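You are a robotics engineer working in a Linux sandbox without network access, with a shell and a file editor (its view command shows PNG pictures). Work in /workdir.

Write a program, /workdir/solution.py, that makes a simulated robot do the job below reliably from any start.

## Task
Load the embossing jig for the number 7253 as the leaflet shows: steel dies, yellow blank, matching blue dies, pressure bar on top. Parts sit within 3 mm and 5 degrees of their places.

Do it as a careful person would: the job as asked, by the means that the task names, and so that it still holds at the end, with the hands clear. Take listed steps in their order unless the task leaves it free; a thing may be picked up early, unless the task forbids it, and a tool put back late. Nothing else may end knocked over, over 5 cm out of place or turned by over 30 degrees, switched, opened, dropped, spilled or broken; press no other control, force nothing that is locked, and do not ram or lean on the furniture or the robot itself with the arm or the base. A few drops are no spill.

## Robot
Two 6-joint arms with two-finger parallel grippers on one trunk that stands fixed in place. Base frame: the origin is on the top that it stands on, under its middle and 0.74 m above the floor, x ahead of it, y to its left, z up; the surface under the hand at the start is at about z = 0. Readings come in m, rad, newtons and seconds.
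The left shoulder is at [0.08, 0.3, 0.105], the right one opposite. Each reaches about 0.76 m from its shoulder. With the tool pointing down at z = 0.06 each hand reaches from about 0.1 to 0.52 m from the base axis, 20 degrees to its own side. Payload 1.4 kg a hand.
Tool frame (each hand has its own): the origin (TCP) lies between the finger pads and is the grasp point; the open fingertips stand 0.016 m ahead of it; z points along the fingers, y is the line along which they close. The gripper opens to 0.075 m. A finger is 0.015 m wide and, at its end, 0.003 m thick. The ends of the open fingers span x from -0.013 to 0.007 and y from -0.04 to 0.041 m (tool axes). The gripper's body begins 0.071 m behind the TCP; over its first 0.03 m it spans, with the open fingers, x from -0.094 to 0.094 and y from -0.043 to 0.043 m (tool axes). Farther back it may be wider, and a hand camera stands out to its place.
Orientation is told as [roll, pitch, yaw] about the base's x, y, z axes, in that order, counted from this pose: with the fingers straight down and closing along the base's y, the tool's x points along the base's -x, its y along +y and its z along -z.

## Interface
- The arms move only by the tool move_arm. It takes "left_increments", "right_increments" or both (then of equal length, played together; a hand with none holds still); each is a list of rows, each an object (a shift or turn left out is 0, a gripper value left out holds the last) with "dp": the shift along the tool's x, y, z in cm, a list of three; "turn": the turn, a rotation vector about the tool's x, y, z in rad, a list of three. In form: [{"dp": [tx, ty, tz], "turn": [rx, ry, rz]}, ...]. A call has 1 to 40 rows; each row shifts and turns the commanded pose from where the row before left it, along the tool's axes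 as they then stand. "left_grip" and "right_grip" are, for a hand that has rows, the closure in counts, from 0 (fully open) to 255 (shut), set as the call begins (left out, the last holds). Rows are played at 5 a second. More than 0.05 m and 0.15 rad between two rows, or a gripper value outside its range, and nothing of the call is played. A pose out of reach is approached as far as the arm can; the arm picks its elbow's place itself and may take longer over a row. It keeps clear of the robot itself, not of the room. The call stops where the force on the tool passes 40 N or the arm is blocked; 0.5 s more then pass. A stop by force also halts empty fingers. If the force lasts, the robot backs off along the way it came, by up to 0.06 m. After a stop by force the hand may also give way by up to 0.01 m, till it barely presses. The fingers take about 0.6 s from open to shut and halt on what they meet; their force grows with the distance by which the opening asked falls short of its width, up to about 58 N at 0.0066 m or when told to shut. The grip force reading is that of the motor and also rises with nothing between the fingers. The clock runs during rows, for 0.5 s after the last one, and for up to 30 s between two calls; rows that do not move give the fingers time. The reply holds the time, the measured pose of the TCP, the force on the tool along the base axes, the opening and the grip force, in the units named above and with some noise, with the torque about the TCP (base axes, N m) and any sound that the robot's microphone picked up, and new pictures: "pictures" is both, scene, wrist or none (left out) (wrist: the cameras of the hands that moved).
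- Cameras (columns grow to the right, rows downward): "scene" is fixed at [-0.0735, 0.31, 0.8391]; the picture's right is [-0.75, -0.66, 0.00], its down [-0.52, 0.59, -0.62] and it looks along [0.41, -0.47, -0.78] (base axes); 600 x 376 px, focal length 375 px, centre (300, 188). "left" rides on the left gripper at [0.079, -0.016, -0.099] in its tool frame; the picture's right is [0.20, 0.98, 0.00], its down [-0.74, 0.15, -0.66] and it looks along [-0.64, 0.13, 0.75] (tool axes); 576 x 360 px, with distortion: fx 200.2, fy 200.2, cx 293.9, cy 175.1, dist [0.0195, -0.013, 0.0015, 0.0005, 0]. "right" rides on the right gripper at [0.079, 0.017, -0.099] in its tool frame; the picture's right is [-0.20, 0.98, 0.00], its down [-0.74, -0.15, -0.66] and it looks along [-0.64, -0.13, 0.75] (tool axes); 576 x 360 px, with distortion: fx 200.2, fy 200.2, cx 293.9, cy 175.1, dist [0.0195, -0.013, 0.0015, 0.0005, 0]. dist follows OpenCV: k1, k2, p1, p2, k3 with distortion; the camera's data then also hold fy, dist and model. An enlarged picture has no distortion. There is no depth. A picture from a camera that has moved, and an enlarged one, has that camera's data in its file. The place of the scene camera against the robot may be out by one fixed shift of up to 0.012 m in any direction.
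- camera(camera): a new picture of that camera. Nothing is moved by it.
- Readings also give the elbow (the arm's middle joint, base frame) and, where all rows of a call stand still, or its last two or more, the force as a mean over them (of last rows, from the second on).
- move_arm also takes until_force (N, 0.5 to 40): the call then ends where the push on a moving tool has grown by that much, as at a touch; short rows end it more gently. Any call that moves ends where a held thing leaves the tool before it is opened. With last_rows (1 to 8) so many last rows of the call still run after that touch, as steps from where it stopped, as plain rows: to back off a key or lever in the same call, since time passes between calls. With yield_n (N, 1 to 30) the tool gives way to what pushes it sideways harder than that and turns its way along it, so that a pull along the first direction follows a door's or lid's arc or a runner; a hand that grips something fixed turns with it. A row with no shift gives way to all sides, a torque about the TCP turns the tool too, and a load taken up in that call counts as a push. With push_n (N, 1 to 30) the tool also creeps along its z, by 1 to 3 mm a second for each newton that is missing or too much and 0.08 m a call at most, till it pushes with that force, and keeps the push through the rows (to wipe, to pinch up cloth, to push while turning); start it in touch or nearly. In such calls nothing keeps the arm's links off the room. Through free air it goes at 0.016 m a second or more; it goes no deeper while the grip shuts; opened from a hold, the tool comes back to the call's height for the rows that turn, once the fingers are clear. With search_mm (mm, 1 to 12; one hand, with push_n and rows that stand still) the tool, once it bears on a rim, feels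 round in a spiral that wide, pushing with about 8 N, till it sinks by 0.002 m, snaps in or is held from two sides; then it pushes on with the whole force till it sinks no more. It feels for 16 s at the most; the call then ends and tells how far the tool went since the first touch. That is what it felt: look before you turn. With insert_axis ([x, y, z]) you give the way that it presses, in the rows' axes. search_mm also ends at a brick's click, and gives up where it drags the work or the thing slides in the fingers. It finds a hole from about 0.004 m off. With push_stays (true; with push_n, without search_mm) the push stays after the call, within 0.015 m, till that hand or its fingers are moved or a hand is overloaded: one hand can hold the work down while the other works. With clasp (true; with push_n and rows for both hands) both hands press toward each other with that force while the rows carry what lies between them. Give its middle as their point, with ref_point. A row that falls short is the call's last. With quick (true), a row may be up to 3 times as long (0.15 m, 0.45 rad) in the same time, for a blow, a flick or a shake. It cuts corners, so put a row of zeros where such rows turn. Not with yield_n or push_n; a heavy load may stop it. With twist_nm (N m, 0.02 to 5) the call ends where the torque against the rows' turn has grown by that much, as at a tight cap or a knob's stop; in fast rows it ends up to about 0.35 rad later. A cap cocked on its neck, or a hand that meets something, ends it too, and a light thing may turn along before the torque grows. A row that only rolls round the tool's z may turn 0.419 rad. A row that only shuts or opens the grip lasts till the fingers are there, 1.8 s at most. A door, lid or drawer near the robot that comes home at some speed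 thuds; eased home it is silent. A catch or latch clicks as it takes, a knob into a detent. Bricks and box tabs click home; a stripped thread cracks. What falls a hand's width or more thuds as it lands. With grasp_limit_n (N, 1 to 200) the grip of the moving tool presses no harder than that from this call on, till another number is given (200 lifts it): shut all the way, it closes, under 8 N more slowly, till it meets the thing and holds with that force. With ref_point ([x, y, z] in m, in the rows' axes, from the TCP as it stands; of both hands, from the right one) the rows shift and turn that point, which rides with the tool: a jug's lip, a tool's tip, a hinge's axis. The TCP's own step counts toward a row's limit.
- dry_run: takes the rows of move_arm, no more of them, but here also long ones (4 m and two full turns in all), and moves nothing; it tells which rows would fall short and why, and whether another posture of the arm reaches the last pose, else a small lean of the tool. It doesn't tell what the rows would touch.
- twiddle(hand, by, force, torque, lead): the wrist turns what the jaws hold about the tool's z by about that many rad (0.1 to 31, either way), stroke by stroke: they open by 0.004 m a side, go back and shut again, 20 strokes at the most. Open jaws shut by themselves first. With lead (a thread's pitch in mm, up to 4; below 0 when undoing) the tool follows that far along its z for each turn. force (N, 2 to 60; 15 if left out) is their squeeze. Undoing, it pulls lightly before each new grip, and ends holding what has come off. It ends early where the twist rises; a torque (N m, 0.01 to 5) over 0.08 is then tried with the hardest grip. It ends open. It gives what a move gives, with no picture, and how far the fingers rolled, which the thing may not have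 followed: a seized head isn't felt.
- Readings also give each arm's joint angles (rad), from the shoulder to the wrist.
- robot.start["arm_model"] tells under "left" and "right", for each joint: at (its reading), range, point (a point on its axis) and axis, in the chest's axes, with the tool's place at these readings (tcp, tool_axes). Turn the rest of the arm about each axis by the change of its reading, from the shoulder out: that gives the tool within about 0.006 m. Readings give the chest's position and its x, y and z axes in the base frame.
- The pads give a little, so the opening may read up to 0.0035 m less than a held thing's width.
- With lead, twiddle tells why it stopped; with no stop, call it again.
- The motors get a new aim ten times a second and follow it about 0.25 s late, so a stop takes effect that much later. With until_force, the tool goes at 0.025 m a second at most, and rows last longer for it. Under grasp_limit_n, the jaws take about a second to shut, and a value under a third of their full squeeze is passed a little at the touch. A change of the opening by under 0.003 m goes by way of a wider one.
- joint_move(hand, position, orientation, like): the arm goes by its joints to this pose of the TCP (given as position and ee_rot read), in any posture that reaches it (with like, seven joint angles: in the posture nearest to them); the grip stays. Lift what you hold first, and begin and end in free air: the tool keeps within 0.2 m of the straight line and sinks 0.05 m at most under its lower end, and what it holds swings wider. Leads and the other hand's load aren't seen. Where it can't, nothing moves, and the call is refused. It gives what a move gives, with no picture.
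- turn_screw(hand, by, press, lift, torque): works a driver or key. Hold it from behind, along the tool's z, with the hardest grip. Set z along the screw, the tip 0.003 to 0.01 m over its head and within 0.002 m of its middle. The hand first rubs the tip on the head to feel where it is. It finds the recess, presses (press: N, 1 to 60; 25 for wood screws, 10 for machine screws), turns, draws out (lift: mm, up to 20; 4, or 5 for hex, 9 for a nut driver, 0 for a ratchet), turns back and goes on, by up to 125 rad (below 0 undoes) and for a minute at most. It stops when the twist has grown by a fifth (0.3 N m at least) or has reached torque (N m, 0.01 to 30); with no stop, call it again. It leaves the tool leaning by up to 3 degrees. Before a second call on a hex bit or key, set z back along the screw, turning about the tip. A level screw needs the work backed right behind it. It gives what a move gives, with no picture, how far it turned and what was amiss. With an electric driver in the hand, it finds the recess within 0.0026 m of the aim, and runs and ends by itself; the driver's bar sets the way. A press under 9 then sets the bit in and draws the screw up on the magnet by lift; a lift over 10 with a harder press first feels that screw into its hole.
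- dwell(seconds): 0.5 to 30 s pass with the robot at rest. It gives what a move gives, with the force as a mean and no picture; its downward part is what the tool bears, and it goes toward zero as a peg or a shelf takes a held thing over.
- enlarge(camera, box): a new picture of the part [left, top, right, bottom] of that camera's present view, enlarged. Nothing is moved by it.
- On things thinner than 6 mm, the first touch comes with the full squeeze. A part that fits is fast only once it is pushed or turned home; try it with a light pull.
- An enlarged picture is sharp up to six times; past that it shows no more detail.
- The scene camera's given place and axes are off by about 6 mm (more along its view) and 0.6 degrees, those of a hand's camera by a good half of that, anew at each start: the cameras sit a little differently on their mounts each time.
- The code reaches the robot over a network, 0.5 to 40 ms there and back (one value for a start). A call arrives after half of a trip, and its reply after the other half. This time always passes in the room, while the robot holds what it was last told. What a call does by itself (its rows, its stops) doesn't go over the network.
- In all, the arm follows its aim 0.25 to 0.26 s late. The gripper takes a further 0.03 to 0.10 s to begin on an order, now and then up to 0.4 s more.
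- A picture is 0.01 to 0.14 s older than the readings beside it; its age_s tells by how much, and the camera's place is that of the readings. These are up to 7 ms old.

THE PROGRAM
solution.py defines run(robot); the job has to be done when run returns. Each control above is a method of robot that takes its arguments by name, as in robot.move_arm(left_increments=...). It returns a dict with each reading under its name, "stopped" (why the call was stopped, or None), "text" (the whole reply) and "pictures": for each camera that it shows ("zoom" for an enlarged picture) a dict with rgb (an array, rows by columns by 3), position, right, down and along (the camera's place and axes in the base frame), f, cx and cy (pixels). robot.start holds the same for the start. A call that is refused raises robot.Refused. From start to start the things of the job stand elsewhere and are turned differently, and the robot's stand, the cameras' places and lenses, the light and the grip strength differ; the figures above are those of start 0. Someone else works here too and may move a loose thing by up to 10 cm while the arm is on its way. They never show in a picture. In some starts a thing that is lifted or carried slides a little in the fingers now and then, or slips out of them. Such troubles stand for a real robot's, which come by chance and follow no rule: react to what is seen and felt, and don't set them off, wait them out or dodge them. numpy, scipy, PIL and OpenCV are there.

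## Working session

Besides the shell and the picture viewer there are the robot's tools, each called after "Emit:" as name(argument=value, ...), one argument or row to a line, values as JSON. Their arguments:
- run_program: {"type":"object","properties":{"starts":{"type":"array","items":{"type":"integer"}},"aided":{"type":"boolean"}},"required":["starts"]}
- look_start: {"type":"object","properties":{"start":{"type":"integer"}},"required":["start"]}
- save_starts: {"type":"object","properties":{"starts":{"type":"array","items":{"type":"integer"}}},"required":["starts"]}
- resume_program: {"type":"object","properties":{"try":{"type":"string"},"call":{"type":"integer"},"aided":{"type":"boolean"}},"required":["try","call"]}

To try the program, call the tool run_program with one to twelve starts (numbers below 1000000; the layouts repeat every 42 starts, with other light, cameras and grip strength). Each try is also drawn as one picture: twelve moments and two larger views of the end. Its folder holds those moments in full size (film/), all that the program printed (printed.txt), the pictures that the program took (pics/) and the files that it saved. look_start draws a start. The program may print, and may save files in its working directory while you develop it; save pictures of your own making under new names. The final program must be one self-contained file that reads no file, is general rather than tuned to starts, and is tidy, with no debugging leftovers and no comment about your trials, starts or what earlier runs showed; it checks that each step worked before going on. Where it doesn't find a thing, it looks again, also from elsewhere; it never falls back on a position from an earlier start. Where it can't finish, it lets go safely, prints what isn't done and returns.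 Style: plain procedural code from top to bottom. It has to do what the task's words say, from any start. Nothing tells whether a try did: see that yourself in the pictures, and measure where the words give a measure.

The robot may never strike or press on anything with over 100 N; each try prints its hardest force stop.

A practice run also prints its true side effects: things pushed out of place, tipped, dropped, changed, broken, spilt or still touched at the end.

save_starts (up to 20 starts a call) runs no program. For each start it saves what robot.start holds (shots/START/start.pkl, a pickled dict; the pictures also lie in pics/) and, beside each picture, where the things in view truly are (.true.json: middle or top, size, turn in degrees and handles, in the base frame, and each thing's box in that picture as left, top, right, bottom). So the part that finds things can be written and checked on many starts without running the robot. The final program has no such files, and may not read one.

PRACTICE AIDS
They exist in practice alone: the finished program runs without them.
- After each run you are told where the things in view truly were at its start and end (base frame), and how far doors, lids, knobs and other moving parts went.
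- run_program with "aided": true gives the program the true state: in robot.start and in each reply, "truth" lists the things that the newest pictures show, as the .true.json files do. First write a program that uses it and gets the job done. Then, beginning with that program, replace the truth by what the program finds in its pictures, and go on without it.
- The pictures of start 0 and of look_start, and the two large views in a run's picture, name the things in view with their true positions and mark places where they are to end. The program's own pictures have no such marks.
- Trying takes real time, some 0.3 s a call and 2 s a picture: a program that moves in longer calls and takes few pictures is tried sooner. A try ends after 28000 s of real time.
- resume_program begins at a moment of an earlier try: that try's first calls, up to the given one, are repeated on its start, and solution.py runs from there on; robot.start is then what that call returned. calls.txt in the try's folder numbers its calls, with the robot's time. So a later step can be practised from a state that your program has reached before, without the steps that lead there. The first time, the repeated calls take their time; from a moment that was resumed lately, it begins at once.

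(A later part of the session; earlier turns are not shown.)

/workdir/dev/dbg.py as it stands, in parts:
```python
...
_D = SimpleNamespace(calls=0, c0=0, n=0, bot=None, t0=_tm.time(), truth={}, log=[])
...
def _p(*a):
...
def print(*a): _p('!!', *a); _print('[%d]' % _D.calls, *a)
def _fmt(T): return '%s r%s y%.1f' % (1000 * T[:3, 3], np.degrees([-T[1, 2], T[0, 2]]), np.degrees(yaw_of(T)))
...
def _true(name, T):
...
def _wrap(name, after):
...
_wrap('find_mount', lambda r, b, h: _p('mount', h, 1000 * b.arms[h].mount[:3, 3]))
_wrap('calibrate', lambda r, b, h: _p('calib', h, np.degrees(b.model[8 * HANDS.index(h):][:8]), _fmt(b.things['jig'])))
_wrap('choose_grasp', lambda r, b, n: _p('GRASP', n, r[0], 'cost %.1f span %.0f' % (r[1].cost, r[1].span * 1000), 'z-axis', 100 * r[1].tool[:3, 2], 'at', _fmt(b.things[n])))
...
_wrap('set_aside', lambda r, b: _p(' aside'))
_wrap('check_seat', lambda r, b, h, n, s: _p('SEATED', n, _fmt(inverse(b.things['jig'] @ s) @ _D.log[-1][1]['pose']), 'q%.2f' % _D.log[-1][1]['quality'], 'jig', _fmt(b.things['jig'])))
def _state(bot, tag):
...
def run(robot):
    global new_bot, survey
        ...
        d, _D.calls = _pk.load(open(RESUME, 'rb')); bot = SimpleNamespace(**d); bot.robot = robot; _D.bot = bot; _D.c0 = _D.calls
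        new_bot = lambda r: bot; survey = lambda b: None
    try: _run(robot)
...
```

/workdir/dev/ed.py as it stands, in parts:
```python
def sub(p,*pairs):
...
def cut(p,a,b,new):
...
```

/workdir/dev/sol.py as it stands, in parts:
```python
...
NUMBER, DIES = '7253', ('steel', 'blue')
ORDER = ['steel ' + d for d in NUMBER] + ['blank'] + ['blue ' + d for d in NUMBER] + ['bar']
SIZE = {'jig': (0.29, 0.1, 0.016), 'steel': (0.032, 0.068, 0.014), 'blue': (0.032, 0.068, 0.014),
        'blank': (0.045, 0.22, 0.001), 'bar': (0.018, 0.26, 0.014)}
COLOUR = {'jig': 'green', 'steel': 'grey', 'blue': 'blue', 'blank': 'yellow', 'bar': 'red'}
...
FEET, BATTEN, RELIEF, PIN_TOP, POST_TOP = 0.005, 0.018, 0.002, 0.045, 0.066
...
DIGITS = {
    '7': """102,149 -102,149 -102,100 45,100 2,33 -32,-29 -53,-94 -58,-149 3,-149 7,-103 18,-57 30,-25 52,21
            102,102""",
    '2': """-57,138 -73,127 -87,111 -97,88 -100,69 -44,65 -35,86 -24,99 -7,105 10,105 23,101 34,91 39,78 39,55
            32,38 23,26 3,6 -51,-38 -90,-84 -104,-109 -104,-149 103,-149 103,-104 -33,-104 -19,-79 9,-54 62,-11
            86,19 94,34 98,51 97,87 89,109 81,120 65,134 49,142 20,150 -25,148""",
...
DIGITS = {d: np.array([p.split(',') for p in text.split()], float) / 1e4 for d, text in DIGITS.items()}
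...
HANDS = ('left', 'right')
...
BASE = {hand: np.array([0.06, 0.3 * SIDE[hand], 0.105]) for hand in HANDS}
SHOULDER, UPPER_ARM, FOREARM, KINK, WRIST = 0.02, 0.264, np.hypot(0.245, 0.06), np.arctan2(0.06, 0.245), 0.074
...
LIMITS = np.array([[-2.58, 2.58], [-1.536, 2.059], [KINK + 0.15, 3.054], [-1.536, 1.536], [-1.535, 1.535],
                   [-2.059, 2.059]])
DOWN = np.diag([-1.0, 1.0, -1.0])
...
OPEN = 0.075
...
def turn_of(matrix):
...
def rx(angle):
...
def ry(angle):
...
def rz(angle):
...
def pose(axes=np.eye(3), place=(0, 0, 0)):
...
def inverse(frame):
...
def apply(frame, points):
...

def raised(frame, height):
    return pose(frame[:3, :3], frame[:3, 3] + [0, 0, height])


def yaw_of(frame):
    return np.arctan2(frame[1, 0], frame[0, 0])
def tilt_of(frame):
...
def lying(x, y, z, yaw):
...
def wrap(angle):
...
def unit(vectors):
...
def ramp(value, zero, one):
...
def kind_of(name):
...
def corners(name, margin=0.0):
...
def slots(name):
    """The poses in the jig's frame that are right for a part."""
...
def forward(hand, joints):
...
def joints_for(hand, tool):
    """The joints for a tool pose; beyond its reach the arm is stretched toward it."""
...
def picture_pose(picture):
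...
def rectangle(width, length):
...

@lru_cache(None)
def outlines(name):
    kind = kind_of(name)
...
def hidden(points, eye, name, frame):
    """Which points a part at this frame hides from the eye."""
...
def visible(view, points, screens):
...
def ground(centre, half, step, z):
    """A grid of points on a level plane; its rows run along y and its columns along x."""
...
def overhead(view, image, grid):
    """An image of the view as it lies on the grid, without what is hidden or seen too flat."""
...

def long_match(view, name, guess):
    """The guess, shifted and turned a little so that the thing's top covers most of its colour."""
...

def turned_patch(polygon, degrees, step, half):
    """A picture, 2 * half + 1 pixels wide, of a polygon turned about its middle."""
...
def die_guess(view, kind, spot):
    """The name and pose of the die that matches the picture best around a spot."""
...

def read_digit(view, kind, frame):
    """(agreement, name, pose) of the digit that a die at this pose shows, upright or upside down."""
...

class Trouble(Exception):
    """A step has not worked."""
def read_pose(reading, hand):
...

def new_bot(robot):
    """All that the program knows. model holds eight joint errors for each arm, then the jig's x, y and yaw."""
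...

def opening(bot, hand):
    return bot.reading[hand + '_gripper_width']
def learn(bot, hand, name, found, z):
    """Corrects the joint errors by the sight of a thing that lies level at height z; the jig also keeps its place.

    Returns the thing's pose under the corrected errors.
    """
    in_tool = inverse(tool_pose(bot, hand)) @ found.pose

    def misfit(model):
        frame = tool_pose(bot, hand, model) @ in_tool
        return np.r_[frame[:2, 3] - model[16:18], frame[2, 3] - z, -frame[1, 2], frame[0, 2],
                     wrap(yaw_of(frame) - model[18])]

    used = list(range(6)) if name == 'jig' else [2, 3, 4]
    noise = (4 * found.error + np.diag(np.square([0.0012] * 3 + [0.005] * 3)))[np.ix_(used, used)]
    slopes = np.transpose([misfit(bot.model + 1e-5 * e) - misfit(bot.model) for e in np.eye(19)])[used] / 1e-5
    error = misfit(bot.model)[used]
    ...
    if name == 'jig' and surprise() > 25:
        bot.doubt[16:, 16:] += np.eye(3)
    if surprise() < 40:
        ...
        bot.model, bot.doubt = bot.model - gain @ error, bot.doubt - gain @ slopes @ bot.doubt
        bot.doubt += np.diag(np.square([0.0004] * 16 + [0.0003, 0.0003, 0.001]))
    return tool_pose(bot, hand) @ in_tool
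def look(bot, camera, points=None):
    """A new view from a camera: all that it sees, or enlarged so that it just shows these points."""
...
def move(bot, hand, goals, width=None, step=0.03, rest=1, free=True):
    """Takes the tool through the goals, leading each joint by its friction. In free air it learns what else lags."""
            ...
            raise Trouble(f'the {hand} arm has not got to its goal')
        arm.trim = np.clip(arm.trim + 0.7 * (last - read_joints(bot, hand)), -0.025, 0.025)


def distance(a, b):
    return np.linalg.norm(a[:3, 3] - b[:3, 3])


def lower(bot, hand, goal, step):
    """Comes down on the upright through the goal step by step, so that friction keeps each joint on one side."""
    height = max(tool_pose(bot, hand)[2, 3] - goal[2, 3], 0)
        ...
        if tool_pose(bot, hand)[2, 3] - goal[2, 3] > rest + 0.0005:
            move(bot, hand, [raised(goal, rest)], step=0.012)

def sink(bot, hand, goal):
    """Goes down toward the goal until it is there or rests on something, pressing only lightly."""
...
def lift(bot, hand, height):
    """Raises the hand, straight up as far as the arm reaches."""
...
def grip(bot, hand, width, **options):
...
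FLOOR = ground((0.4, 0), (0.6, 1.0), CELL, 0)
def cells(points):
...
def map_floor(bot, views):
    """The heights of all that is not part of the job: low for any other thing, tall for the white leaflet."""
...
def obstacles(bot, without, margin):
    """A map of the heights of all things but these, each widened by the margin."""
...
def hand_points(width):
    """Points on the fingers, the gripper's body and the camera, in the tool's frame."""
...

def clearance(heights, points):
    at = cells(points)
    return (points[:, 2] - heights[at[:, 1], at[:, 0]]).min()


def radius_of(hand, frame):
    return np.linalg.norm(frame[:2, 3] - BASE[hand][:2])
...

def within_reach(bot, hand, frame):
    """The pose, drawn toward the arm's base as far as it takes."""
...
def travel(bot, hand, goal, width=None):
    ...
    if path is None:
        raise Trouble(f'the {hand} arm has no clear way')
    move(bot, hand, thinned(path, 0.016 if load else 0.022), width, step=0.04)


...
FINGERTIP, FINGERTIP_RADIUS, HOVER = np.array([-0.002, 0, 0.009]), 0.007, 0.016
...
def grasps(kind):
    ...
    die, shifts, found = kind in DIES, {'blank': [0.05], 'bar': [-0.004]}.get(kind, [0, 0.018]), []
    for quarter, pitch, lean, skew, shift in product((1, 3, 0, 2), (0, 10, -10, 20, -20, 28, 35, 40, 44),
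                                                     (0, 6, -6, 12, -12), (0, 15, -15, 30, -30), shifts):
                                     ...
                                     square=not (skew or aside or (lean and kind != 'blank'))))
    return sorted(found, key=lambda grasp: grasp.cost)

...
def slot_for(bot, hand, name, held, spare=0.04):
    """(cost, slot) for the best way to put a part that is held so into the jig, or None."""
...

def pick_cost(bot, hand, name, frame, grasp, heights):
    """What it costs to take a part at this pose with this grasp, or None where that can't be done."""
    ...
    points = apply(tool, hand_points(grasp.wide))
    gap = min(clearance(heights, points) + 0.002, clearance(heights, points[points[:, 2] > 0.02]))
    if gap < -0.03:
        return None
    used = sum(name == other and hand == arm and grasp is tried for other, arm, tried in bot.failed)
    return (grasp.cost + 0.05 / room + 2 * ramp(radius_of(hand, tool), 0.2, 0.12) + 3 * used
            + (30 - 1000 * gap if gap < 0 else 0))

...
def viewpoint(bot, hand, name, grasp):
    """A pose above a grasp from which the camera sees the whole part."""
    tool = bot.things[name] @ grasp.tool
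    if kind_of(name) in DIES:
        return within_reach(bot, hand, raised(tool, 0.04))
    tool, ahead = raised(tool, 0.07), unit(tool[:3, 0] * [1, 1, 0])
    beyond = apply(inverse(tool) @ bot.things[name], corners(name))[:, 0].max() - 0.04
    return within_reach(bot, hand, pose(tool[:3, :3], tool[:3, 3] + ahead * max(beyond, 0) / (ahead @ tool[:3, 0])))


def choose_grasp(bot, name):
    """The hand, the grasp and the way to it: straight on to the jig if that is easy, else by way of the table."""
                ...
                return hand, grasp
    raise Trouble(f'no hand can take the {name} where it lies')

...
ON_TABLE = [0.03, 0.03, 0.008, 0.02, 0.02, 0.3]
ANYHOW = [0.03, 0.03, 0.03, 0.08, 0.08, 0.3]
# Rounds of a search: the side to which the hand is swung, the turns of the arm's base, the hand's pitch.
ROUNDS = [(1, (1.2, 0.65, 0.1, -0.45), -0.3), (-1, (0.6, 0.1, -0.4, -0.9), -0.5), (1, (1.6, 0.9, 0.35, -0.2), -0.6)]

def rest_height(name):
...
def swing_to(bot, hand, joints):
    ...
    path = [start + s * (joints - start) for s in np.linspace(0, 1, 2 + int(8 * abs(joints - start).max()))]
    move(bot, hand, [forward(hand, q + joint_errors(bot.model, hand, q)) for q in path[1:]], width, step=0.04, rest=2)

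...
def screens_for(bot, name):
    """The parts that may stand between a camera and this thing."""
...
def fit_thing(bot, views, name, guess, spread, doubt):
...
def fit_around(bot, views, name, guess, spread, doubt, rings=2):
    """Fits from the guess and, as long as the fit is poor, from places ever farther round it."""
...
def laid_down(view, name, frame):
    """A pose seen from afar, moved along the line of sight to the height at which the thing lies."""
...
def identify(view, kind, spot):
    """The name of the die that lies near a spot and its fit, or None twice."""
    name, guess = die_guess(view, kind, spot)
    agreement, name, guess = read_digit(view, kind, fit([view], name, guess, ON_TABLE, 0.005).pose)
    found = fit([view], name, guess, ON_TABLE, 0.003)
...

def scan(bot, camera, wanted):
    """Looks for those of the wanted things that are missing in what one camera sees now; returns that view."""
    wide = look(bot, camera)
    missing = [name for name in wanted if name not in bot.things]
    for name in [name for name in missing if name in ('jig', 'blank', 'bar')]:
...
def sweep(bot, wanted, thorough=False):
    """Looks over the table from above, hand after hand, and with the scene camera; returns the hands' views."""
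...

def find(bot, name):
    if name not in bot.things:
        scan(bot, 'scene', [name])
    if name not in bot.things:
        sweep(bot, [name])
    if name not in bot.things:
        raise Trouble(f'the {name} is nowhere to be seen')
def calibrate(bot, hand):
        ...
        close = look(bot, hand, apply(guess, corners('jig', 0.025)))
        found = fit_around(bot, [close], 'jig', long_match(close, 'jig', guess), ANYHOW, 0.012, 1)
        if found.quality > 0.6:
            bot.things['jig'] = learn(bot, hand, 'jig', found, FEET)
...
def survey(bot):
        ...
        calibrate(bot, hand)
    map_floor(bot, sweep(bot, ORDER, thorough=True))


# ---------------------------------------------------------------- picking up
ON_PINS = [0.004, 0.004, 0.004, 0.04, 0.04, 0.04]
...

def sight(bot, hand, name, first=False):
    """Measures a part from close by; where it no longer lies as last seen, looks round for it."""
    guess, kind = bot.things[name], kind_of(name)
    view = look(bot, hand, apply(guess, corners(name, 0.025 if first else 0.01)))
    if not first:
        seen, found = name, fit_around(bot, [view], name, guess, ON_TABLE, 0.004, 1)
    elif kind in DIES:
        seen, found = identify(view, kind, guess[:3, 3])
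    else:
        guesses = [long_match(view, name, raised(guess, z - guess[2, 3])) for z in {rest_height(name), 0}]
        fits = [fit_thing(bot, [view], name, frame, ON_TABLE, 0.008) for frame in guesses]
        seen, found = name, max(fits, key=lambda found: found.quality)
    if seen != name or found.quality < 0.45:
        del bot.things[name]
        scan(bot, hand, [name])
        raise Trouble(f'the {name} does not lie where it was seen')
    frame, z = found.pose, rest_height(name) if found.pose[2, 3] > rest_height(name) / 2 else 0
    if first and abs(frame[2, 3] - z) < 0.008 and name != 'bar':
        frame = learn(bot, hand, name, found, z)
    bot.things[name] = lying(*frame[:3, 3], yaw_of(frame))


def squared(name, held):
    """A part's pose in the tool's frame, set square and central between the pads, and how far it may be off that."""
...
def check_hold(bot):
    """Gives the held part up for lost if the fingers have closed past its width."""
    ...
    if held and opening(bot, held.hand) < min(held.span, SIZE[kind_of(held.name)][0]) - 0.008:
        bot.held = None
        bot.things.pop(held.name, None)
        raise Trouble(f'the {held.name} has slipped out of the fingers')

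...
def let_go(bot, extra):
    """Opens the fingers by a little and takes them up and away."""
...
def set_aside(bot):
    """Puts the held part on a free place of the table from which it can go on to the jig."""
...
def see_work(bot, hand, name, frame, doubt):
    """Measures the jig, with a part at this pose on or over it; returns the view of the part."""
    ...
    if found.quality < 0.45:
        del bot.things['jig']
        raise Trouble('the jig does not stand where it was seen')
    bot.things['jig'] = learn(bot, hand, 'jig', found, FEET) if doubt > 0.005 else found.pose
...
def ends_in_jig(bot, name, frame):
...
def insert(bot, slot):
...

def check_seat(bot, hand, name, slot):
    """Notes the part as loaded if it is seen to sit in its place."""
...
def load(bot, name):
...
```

```bash
cd /workdir/dev; python3 - <<'E'
import pickle,numpy as np
from sol import *
R=[]
for s in (0,1,2,3,5,6,17):
    L=[d for k,d in pickle.load(open(f'../runs/016_start{s}/log.pkl','rb')) if k=='move']
    for h in HANDS:
        M=[d for d in L if d['hand']==h]
        for a,b in zip(M,M[1:]):
            if b['by'] in('lower','lift','pick') :
                q=b['q']; fa=FOREARM*np.sin(q[1]+q[2]-KINK)
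                R.append(np.r_[2*UPPER_ARM*np.sin(q[1])+fa,np.degrees(q[2]),np.degrees(b['q']-a['q']),np.degrees(b['cmd']-b['q']),b['w']<0.047,s])
R=np.array(R)
for lo,hi in ((-1,0.2),(0.2,0.35),(0.35,0.5),(0.5,0.6),(0.6,0.66),(0.66,1)):
    m=(R[:,0]>lo)&(R[:,0]<=hi); o=[]
    for j in range(6):
        up=R[m&(R[:,2+j]>0.25),8+j]; dn=R[m&(R[:,2+j]<-0.25),8+j]
        o.append('%5.2f±%4.2f(%3.1f)'%((np.median(up)+np.median(dn))/2,(np.median(up)-np.median(dn))/2,np.r_[up-np.median(up),dn-np.median(dn)].std()) if len(up)>2 and len(dn)>2 else ' '*15)
    print('%4.2f n%3d e%3.0f'%(hi,m.sum(),R[m,1].mean()),*o)
E
```

```text
0.20 n174 e133 -0.02±0.25(0.4) -0.06±0.48(0.3) -0.44±0.64(0.5)  0.03±0.38(0.6)  0.27±0.52(0.5)  0.03±0.27(0.5)
0.35 n415 e112  0.13±0.24(0.3) -0.28±0.66(0.4) -0.50±0.71(0.7) -0.13±0.33(0.7)  0.31±0.65(1.1) -0.12±0.29(0.3)
0.50 n390 e 91 -0.03±0.24(0.2) -0.15±0.68(0.4) -0.53±0.59(0.6)  0.06±0.34(0.4) -0.05±0.37(0.3) -0.02±0.29(0.2)
0.60 n402 e 71  0.04±0.21(0.2) -0.18±0.88(0.5) -0.64±0.54(0.8)  0.15±0.36(0.4) -0.10±0.33(0.3) -0.06±0.20(0.2)
0.66 n129 e 59  0.06±0.34(0.1) -0.08±1.01(0.9) -0.56±0.86(1.0)  0.24±0.43(0.5)  0.03±0.34(0.2) -0.10±0.23(0.2)
1.00 n171 e 38  0.01±0.25(0.3)  1.49±0.33(1.9) -1.35±0.87(2.3)  0.70±0.64(1.8) -0.22±0.24(1.0) -0.37±0.30(0.3)
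```

```bash
cd /workdir/dev; cp -r src src_v2; python3 - <<'E'
import json,glob
t=json.load(open(glob.glob('/workdir/shots/1/**/*scene.true.json',recursive=True)[0])); t=t['things'] if isinstance(t,dict) else t
import pickle
for k,d in pickle.load(open('../runs/016_start6/log.pkl','rb')):
    if k=='view' and d['truth']:
        b=[x for x in d['truth'] if 'batten' in x['name']]
        if b: print(b,[x for x in d['truth'] if 'blank' in x['name']]); break
E
python3 - <<'E'
from ed import *
# ---- geometry
sub('src/a_geometry.py','''def raised(frame, height):
    return pose(frame[:3, :3], frame[:3, 3] + [0, 0, height])
''','''def shifted(frame, shift):
    return pose(frame[:3, :3], frame[:3, 3] + shift)


def raised(frame, height):
    return shifted(frame, [0, 0, height])
''','''def yaw_of(frame):''','''def distance(a, b):
    return np.linalg.norm(a[:3, 3] - b[:3, 3])


def yaw_of(frame):''')
# ---- arm model
cut('src/c_motion.py','def new_bot','def opening','''def first_model(start):
    """The first guess at the model and its covariance. At the start the fingertips are read about right."""
    mix = np.eye(25)
    for first, hand in zip((0, 11), HANDS):
        tool = read_pose(start, hand)
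        mix[first + 8:first + 11, first:first + 8] = np.transpose(
            [(tool - true_pose(1e-5 * e, hand, joints_for(hand, tool)))[:3, 3] for e in np.eye(25)[first:first + 8]]) / 1e-5
    return mix @ (ARM_GUESS * 2 + [0, 0, 0]), mix @ np.diag(np.square(ARM_DOUBT * 2 + [1, 1, 3])) @ mix.T


def new_bot(robot):
    """All that the program knows. traces holds the last known poses of the things that are missing."""
    start = robot.start
    bot = SimpleNamespace(robot=robot, reading=start, arms={}, lenses={}, things={}, traces={}, loaded={}, held=None,
                          failed=[], duds=[], floor=np.zeros(FLOOR.shape[:2], np.float32))
    bot.model, bot.doubt = first_model(start)
    for camera, picture in start['pictures'].items():
        bot.lenses[camera] = SimpleNamespace(pose=picture_pose(picture), f=picture['f'], cast=np.zeros(2),
                                             centre=np.array([picture['cx'], picture['cy']]),
                                             size=np.array(picture['rgb'].shape[1::-1]))
    for hand in HANDS:
        tool = read_pose(start, hand)
        bot.arms[hand] = SimpleNamespace(command=tool, side=np.zeros(6), trim=np.zeros(6), parked=False,
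                                         mount=inverse(tool) @ bot.lenses[hand].pose)
    return bot


def forget(bot, name):
    bot.traces[name] = bot.things.pop(name)


def joint_errors(model, hand, joints):
    """How far the true joints are from their readings: fixed offsets, and the sag under the arm's weight."""
    errors = model[11 * HANDS.index(hand):]
    forearm = FOREARM * np.sin(joints[1] + joints[2] - KINK)
    return errors[:6] + [0, errors[6] * (2 * UPPER_ARM * np.sin(joints[1]) + forearm), errors[7] * forearm, 0, 0, 0]


def arm_shift(model, hand):
    return model[11 * HANDS.index(hand):][8:11]


def true_pose(model, hand, joints):
    return shifted(forward(hand, joints + joint_errors(model, hand, joints)), arm_shift(model, hand))


def read_joints(bot, hand):
    return joints_for(hand, read_pose(bot.reading, hand))


def tool_pose(bot, hand):
    return true_pose(bot.model, hand, read_joints(bot, hand))


def motor_joints(bot, hand, tool):
    joints = joints_for(hand, shifted(tool, -arm_shift(bot.model, hand)))
    return joints - joint_errors(bot.model, hand, joints)


def radius_of(hand, frame):
    return np.linalg.norm(frame[:2, 3] - BASE[hand][:2])


def at_radius(hand, frame, radius):
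    return shifted(frame, unit(np.r_[frame[:2, 3] - BASE[hand][:2], 0]) * (radius - radius_of(hand, frame)))


def leeway(bot, hand, tool):
    """The angle by which the joints, read and true, keep off their limits; below zero the pose is out of reach."""
    read, true = motor_joints(bot, hand, tool), joints_for(hand, at_radius(hand, tool, radius_of(hand, tool) + 0.003))
    least = joints_for(hand, shifted(tool, -arm_shift(bot.model, hand)))[2] - LIMITS[2, 0]
    return min(least, np.min([read - LIMITS[:, 0], LIMITS[:, 1] - read]),
               np.min([true - LIMITS[:, 0], LIMITS[:, 1] - true]) + 0.035)


''')
sub('src/c_motion.py',"""class Trouble(Exception):""","""# The model holds for each arm six joint offsets, two rates of sag and a shift, then the jig's x, y and yaw.
ARM_GUESS = [0, -0.005, 0.008, 0, 0, 0, 0.015, -0.003, 0, 0, -0.003]
ARM_DOUBT = [0.012, 0.012, 0.015, 0.035, 0.035, 0.04, 0.006, 0.005, 0.003, 0.003, 0.003]


class Trouble(Exception):""",
"""        frame = tool_pose(bot, hand, model) @ in_tool
        return np.r_[frame[:2, 3] - model[16:18], frame[2, 3] - z, -frame[1, 2], frame[0, 2],
                     wrap(yaw_of(frame) - model[18])]""","""        frame = true_pose(model, hand, joints) @ in_tool
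        return np.r_[frame[:2, 3] - model[-3:-1], frame[2, 3] - z, -frame[1, 2], frame[0, 2],
                     wrap(yaw_of(frame) - model[-1])]""",
"    in_tool = inverse(tool_pose(bot, hand)) @ found.pose\n","    joints, in_tool = read_joints(bot, hand), inverse(tool_pose(bot, hand)) @ found.pose\n",
"[0.0012] * 3 + [0.005] * 3","[0.0013] * 3 + [0.006] * 3","np.eye(19)","np.eye(25)","bot.doubt[16:, 16:]","bot.doubt[-3:, -3:]",
"[0.0004] * 16 + [0.0003, 0.0003, 0.001]","([0.0004] * 8 + [0.0001] * 3) * 2 + [0.0003, 0.0003, 0.001]",
'"""Corrects the joint errors by','"""Corrects the model by',"under the corrected errors","under the corrected model",
"-0.025, 0.025)","-0.04, 0.04)",
'''def distance(a, b):
    return np.linalg.norm(a[:3, 3] - b[:3, 3])


''','',
'''def lower(bot, hand, goal, step):
    """Comes down on the upright through the goal step by step, so that friction keeps each joint on one side."""''',
'''def lower(bot, hand, goal, step, up=(0, 0, 1)):
    """Comes down on a line through the goal step by step, so that friction keeps each joint on one side."""''',
"move(bot, hand, [raised(goal, rest)], step=0.012)","move(bot, hand, [shifted(goal, np.multiply(up, rest / up[2]))], step=0.012)")
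cut('src/d_plan.py','def radius_of','def within_reach','')
sub('src/e_job.py',"[forward(hand, q + joint_errors(bot.model, hand, q)) for q in path[1:]]","[true_pose(bot.model, hand, q) for q in path[1:]]")
sub('src/d_plan.py',"""        raise Trouble(f'the {hand} arm has no clear way')
""","""        raise Trouble(f'the {hand} arm has no clear way')
    bot.arms[hand].trim = np.clip(bot.arms[hand].trim, -0.015, 0.015)
""")
# ---- matcher
cut('src/b_vision.py','def long_match','def turned_patch','')
cut('src/b_vision.py','@lru_cache(None)\ndef die_pattern','def read_digit','''def pattern_size(kind):
    """The size of a pixel of a thing's pattern, and how many of them lie on each side of its middle."""
    step = 0.001 if kind in DIES else 0.002
    return step, round(np.hypot(*SIZE[kind][:2]) / 2 / step) + 6


@lru_cache(None)
def pattern(name, degrees):
    """A picture of a thing's top: high on its body, low around it and on a die's digit."""
    kind = kind_of(name)
    (step, half), (width, length, _) = pattern_size(kind), SIZE[kind]
    top, mask = (turned_patch(rectangle(width + more, length + more), degrees, step, half) for more in (-step, 12 * step))
    if kind in DIES:
        top -= turned_patch(DIGITS[name[-1]], degrees, step, half) * (2 if kind == 'steel' else 1.5)
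    top = cv2.GaussianBlur(top, (0, 0), 1.0)
    top = (top - top[mask > 0].mean()) * mask
    return top / np.linalg.norm(top)


def best_match(view, names, guess, reach, turns, others={}):
    """(score, name, pose) for the name, shift and turn (in degrees) of the guess that match the picture best.

    others are known parts of the same colour; they count for less.
    """
    kind, eye = kind_of(names[0]), view.pose[:3, 3]
    step, half = pattern_size(kind)
    grid = ground((0, 0), (reach + half * step,) * 2, step, SIZE[kind][2] + (kind == 'steel') * RELIEF / 2)
    world, grid = apply(guess, grid), grid[half:-half, half:-half, :2]
    face = overhead(view, view.maps[COLOUR[kind]], world)
    if kind == 'blue':
        blue = overhead(view, view.rgb[..., 2], world)
        top = np.percentile(blue[face > 0.5], 70) if (face > 0.5).any() else 255
        face = face * ramp(blue, 0.4 * top + 1, 0.9 * top + 2)
    else:
        face = face - overhead(view, view.maps['white' if kind == 'steel' else 'table'], world)
    for other, frame in others.items():
        face[hidden(2 * world.reshape(-1, 3) - eye, eye, other, frame).reshape(face.shape)] *= 0.4
    ranked, near = [], 1 - 1.5 * np.linalg.norm(grid, axis=2)
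    for name, degrees in product(names, turns):
        match = near * cv2.matchTemplate(face.astype(np.float32), pattern(name, degrees), cv2.TM_CCORR)
        ranked.append((match.max(), name, degrees, *grid.reshape(-1, 2)[match.argmax()]))
    score, name, degrees, x, y = max(ranked)
    return score, name, guess @ lying(x, y, 0, np.radians(degrees))


''')
sub('src/e_job.py',"    name, guess = die_guess(view, kind, spot)\n",
"    _, name, guess = best_match(view, [f'{kind} {digit}' for digit in NUMBER], pose(place=spot), 0.03, range(0, 360, 8))\n",
"""        found = fit_around(bot, [close], 'jig', long_match(close, 'jig', guess), ANYHOW, 0.012, 1)
""","""        found = fit_around(bot, [close], 'jig', best_match(close, ['jig'], guess, 0.04, range(-8, 9, 2))[2], ANYHOW, 0.012, 1)
""",
"""ANYHOW = [0.03, 0.03, 0.03, 0.08, 0.08, 0.3]
""","""ANYHOW = [0.03, 0.03, 0.03, 0.08, 0.08, 0.3]
TUMBLED = [0.03, 0.03, 0.02, 0.25, 0.25, 0.3]
""",
'''def scan(bot, camera, wanted):
    """Looks for those of the wanted things that are missing in what one camera sees now; returns that view."""
    wide = look(bot, camera)
''','''def is_flat(name, frame, slack=1):
    """Whether a part at this pose lies level on the table or on its batten."""
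    return tilt_of(frame) < 0.06 * slack and frame[2, 3] < rest_height(name) + 0.008 * slack


def shows(view, name, found):
    """Whether a fit is that of this part, a die's digit included."""
    if kind_of(name) not in DIES:
        return found.quality > 0.5
    agreement, seen, frame = read_digit(view, kind_of(name), found.pose)
    return found.quality > 0.42 and agreement > 0.65 and seen == name and frame[:3, 1] @ found.pose[:3, 1] > 0


def fit_tumbled(bot, view, name, guess):
    """Fits a part from a level guess that is tilted this way and that."""
    top, die = pose(place=[0, 0, SIZE[kind_of(name)][2]]), kind_of(name) in DIES
    fits = [fit_thing(bot, [view], name, guess @ top @ pose(rx(pitch) @ ry(roll) @ rz(flip)) @ inverse(top), TUMBLED, 0.006)
            for pitch in ((0, -0.4, 0.4) if die else (0, -0.12, 0.12, -0.25, 0.25))
            for roll in ((0,) if name == 'bar' else (0, -0.5, 0.5)) for flip in ((0, np.pi) if die else (0,))]
    return fit_thing(bot, [view], name, max(fits, key=lambda found: found.quality).pose, TUMBLED, 0.004)


def search_near(bot, camera, name):
    """Looks round the place where a part was last known to be. It may lean on something or lie on top of it."""
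    kind, (x, y) = kind_of(name), bot.traces[name][:2, 3]
    wide = 0.1 + SIZE[kind][1] / 2
    view = look(bot, camera, np.array(list(product((x - wide, x + wide), (y - wide, y + wide), (0.02,)))))
    others = {other: frame for other, frame in screens_for(bot, name).items() if kind_of(other) == kind}
    turns = range(0, 360, 8) if kind in DIES else range(0, 180, 3)
    matches = [best_match(view, [name], lying(x, y, z, 0), 0.1, turns, others) for z in (0, 0.018, 0.036, 0.055)]
    for _, _, guess in sorted(matches, key=lambda match: -match[0])[:2]:
        close = look(bot, camera, apply(guess, corners(name, 0.025)))
        found = fit_tumbled(bot, close, name, guess)
        if shows(close, name, found) and found.pose[2, 3] > -0.02:
            far = distance(close.pose, found.pose) > 0.3
            bot.things[name] = laid_down(close, name, found.pose) if far and is_flat(name, found.pose, 2) else found.pose
            return


def scan(bot, camera, wanted):
    """Looks for those of the wanted things that are missing in what one camera sees now; returns that view."""
    wide = look(bot, camera)
    for name in wanted:
        if name != 'jig' and name in bot.traces and name not in bot.things:
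            if visible(wide, apply(bot.traces[name], corners(name)), {}).mean() > 0.5:
                search_near(bot, camera, name)
''',
"""def find(bot, name):
    if name not in bot.things:
        scan(bot, 'scene', [name])
    if name not in bot.things:
""","""def find(bot, name):
    for camera in [hand for hand in HANDS if not bot.arms[hand].parked] + ['scene']:
        if name not in bot.things:
            scan(bot, camera, [name])
    if name not in bot.things:
""")
# ---- grasps
cut('src/d_plan.py','    for quarter, pitch, lean, skew, shift in product','    return sorted(found','''    for quarter, pitch, lean, skew, shift, snug in product((1, 3, 0, 2), (0, 10, -10, 20, -20, 28, 35, 40, 44),
                                                           (0, 6, -6, 12, -12), (0, 15, -15, 30, -30), shifts, (0, 1)):
        across, aside = quarter % 2 == 1, shift - shifts[0]
        if (not die and (skew or not across)) or (not across and (skew or aside or lean)) or (snug and (skew or lean)):
            continue
        span = width / np.cos(np.radians(skew)) + 0.02 * np.tan(np.radians(abs(skew))) if across else length
        wide, slant = min(span + (0.009 if snug else 0.02), OPEN), np.sin(np.radians(abs(lean)))
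        low = -0.0055 - slant * span / 2 if kind == 'blank' else max(0.003, 0.002 + slant * wide / 2)
        heading = rz(quarter * np.pi / 2)
        axes = heading @ rz(np.radians(skew)) @ rx(np.radians(lean)) @ ry(-np.radians(pitch)) @ DOWN
        tool = pose(axes, heading @ [-shift, 0, low + 0.004 * snug + FINGERTIP_RADIUS] - axes @ FINGERTIP)
        cost = ((pitch + 2) / 18) ** 2 + abs(lean) / 4 + abs(skew) / 6 + aside / 0.005 + (0 if across else 2) + 7 * snug
        found.append(SimpleNamespace(cost=cost + (kind == 'bar') * 3 * ramp(pitch, 10, -10), tool=tool, wide=wide,
                                     span=width if across else length,
                                     square=not (skew or aside or (lean and kind != 'blank'))))
''')
sub('src/d_plan.py','''def clearance(heights, points):
    at = cells(points)
    return (points[:, 2] - heights[at[:, 1], at[:, 0]]).min()
''','''def gaps(heights, points):
    at = cells(points)
    return points[:, 2] - heights[at[:, 1], at[:, 0]]


def clearance(heights, points):
    return gaps(heights, points).min()
''',
"""    gap = min(clearance(heights, points) + 0.002, clearance(heights, points[points[:, 2] > 0.02]))
    if gap < -0.03:
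        return None
""","""    overlap = np.maximum(-gaps(heights, points) - 0.002 * (points[:, 2] < 0.02), 0)
    if overlap.max() > 0.03:
        return None
""","(30 - 1000 * gap if gap < 0 else 0))","(20 + 500 * overlap.max() + 200 * overlap.sum() if overlap.any() else 0))",
'''    tool = bot.things[name] @ grasp.tool
    if kind_of(name) in DIES:
        return within_reach(bot, hand, raised(tool, 0.04))
    tool, ahead = raised(tool, 0.07), unit(tool[:3, 0] * [1, 1, 0])
    beyond = apply(inverse(tool) @ bot.things[name], corners(name))[:, 0].max() - 0.04
    return within_reach(bot, hand, pose(tool[:3, :3], tool[:3, 3] + ahead * max(beyond, 0) / (ahead @ tool[:3, 0])))
''','''    tool = raised(bot.things[name] @ grasp.tool, 0.04 if kind_of(name) in DIES else 0.07)
    if kind_of(name) not in DIES:
        ahead = unit(tool[:3, 0] * [1, 1, 0])
        beyond = apply(inverse(tool) @ bot.things[name], corners(name))[:, 0].max() - 0.04
        tool = shifted(tool, ahead * max(beyond, 0) / (ahead @ tool[:3, 0]))
    gap = clearance(obstacles(bot, [], 0.008), apply(tool, hand_points(grasp.wide)))
    return within_reach(bot, hand, raised(tool, np.clip(0.01 - gap, 0, 0.04)))
''')
# ---- picking
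cut('src/f_run.py','def sight','def squared','''def sight(bot, hand, name, first=False):
    """Measures a part from close by."""
    guess = bot.things[name]
    view = look(bot, hand, apply(guess, corners(name, 0.025 if first else 0.01)))
    spread, guesses = ON_TABLE if is_flat(name, guess) else TUMBLED, [guess]
    if first:
        turns = range(-24, 25, 8) if kind_of(name) in DIES else range(-6, 7, 2)
        guesses = [best_match(view, [name], raised(guess, z), 0.035, turns)[2] for z in (0, -0.012, 0.012)]
    found = max([fit_around(bot, [view], name, frame, spread, 0.007 if first else 0.004, 1 - first) for frame in guesses],
                key=lambda found: found.quality)
    if not (shows(view, name, found) if first else found.quality > 0.42):
        forget(bot, name)
        raise Trouble(f'the {name} does not lie where it was seen')
    frame, z = found.pose, rest_height(name) if found.pose[2, 3] > rest_height(name) / 2 else 0
    if first and is_flat(name, frame) and name != 'bar':
        frame = learn(bot, hand, name, found, z)
    bot.things[name] = lying(*frame[:3, 3], yaw_of(frame)) if is_flat(name, frame) else frame


''')
sub('src/f_run.py',"""        bot.held = None
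        bot.things.pop(held.name, None)
""","""        bot.held, bot.things[held.name] = None, tool_pose(bot, held.hand) @ held.pose
        forget(bot, held.name)
        grip(bot, held.hand, OPEN if tool_pose(bot, held.hand)[2, 3] > 0.1 else held.span + 0.007)
""","        del bot.things['jig']\n","        forget(bot, 'jig')\n")
cut('src/f_run.py','def pick','    in_tool = inverse','''def approach(bot, name):
    """Takes a hand over the part; returns the hand and the grasp."""
    hand, grasp = choose_grasp(bot, name)
    planned = bot.things[name]
    bot.failed.append((name, hand, grasp))
    travel(bot, hand, viewpoint(bot, hand, name, grasp), grasp.wide)
    sight(bot, hand, name, first=True)
    if distance(bot.things[name], planned) > 0.03 or np.linalg.norm(turn_of(inverse(planned) @ bot.things[name])) > 0.2:
        bot.failed.pop()
        raise Trouble(f'the {name} has been moved')
    return hand, grasp


def pick(bot, hand, name, grasp):
    if kind_of(name) not in DIES:
        travel(bot, hand, within_reach(bot, hand, bot.things[name] @ raised(grasp.tool, 0.035)))
        sight(bot, hand, name)
    for height in (0.018, 0.001, 0, 0):
        goal = bot.things[name] @ raised(grasp.tool, height)
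        if tool_pose(bot, hand)[2, 3] < goal[2, 3] + 0.001:
            move(bot, hand, [bot.things[name] @ raised(grasp.tool, height + 0.008)], step=0.005)
        lower(bot, hand, goal, 0.005, bot.things[name][:3, 2])
        sight(bot, hand, name)
        miss = (inverse(bot.things[name]) @ tool_pose(bot, hand) - grasp.tool)[:3, 3]
        if np.linalg.norm(miss[:2]) < 0.0035 and -0.003 < miss[2] < 0.0018:
            break
    if np.linalg.norm(miss[:2]) > 0.007 or abs(miss[2]) > 0.004:
        raise Trouble(f'the fingers have not got down beside the {name}')
''')
cut('src/f_run.py','def check_seat',None,'''def sits(bot, hand, name):
    """Whether a part is seen to sit in its place; if so, it is noted as loaded."""
    slot = min(slots(name), key=lambda slot: abs(wrap(yaw_of(inverse(bot.things[name]) @ bot.things['jig'] @ slot))))
    if distance(bot.things[name], bot.things['jig'] @ slot) > 0.02:
        return False
    view = see_work(bot, hand, name, bot.things[name], 0.008)
    found = fit_thing(bot, [view], name, bot.things[name], ON_PINS, 0.006)
    off = ends_in_jig(bot, name, found.pose) - ends_in_jig(bot, name, bot.things['jig'] @ slot)
    if found.quality < 0.35 or abs(off).max() > (0.0035 if kind_of(name) in DIES else 0.007):
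        return False
    bot.loaded[name] = slot
    del bot.things[name]
    return True


# ---------------------------------------------------------------- the job

def back_off(bot):
    """After a trouble: takes a hand that is low up and away."""
    try:
        check_hold(bot)
    except Trouble as trouble:
        print(f'{trouble}.'.capitalize())
    for hand in HANDS:
        if not bot.arms[hand].parked and tool_pose(bot, hand)[2, 3] < 0.1:
            lift(bot, hand, min(0.12 - tool_pose(bot, hand)[2, 3], 0.06))


def try_loading(bot, name):
    """One go at taking a part toward its place in the jig; returns whether it sits there."""
    find(bot, 'jig')
    if not bot.held:
        find(bot, name)
        hand, grasp = approach(bot, name)
        if sits(bot, hand, name):
            return True
        pick(bot, hand, name, grasp)
    hand = bot.held.hand
    place = slot_for(bot, hand, name, bot.held.pose)
    if place is None:
        set_aside(bot)
        return False
    insert(bot, place[1])
    if sits(bot, hand, name):
        return True
    forget(bot, name)
    raise Trouble(f'the {name} does not sit in its place')


def attempt(bot, step, *arguments):
    """Runs a step and returns its result; after a trouble it backs off and returns None."""
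    try:
        return step(bot, *arguments)
    except (Trouble, bot.robot.Refused) as trouble:
        print(f'{trouble}.'.capitalize())
    if step is not back_off:
        attempt(bot, back_off)
    return None


def load(bot, name):
    return any(attempt(bot, try_loading, name) for _ in range(14))


def put_down_anywhere(bot):
    held = bot.held
    sink(bot, held.hand, raised(tool_pose(bot, held.hand), -0.01 - (tool_pose(bot, held.hand) @ held.pose)[2, 3]))
    let_go(bot, 0.016)


def run(robot):
    bot = new_bot(robot)
    if any(attempt(bot, survey) for _ in range(3)):
        for name in ORDER:
            if not load(bot, name):
                break
    for step in (set_aside, put_down_anywhere):
        if bot.held:
            attempt(bot, step)
    for hand in HANDS:
        attempt(bot, park, hand)
    missing = [name for name in ORDER if name not in bot.loaded]
    print('Not done: ' + ', '.join(missing) + '.' if missing else 'The jig is loaded.')
''')
sub('src/e_job.py',"    map_floor(bot, sweep(bot, ORDER, thorough=True))\n","    map_floor(bot, sweep(bot, ORDER, thorough=True))\n    return True\n")
sub('src/d_plan.py',"""    raise Trouble(f'no hand can take the {name} where it lies')""","""    forget(bot, name)
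    raise Trouble(f'no hand can take the {name} where it lies')""")
sub('dbg.py',"b.model[8 * HANDS.index(h):][:8]), _fmt","b.model[11 * HANDS.index(h):][:8]), 1000 * arm_shift(b.model, h), _fmt",
"_wrap('check_seat', lambda r, b, h, n, s: _p('SEATED', n, _fmt(inverse(b.things['jig'] @ s) @ _D.log[-1][1]['pose']), 'q%.2f' % _D.log[-1][1]['quality'], 'jig', _fmt(b.things['jig'])))",
"_wrap('sits', lambda r, b, h, n: r and _p('SEATED', n, _fmt(inverse(b.things['jig'] @ b.loaded[n]) @ _D.log[-1][1]['pose']), 'q%.2f' % _D.log[-1][1]['quality'], 'jig', _fmt(b.things['jig']), _true('jig', b.things['jig'])))\n_wrap('search_near', lambda r, b, c, n: _p(' NEAR', c, n, *((_fmt(b.things[n]), 'tilt %.0f' % np.degrees(tilt_of(b.things[n])), _true(n, b.things[n])) if n in b.things else ('none', _true(n, b.traces[n]))), 'q%.2f' % _D.log[-1][1]['quality']))",
"survey = lambda b: None","survey = lambda b: True")
E
./build.sh; python3 -c "import sol"; grep -n "long_match\|die_guess\|check_seat\|\.bias" sol.py
```

```text
[{'name': 'wooden batten', 'centre': [0.487, 0.033, 0.009], 'size': [0.16, 0.024, 0.018], 'yaw': -92.0, 'tilt': 0, 'foot_top_z': [0.0, 0.018]}] [{'name': 'plate blank', 'centre': [0.487, 0.033, 0.019], 'size': [0.22, 0.045, 0.001], 'yaw': -92.0, 'tilt': 0, 'foot_top_z': [0.018, 0.019]}]
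```

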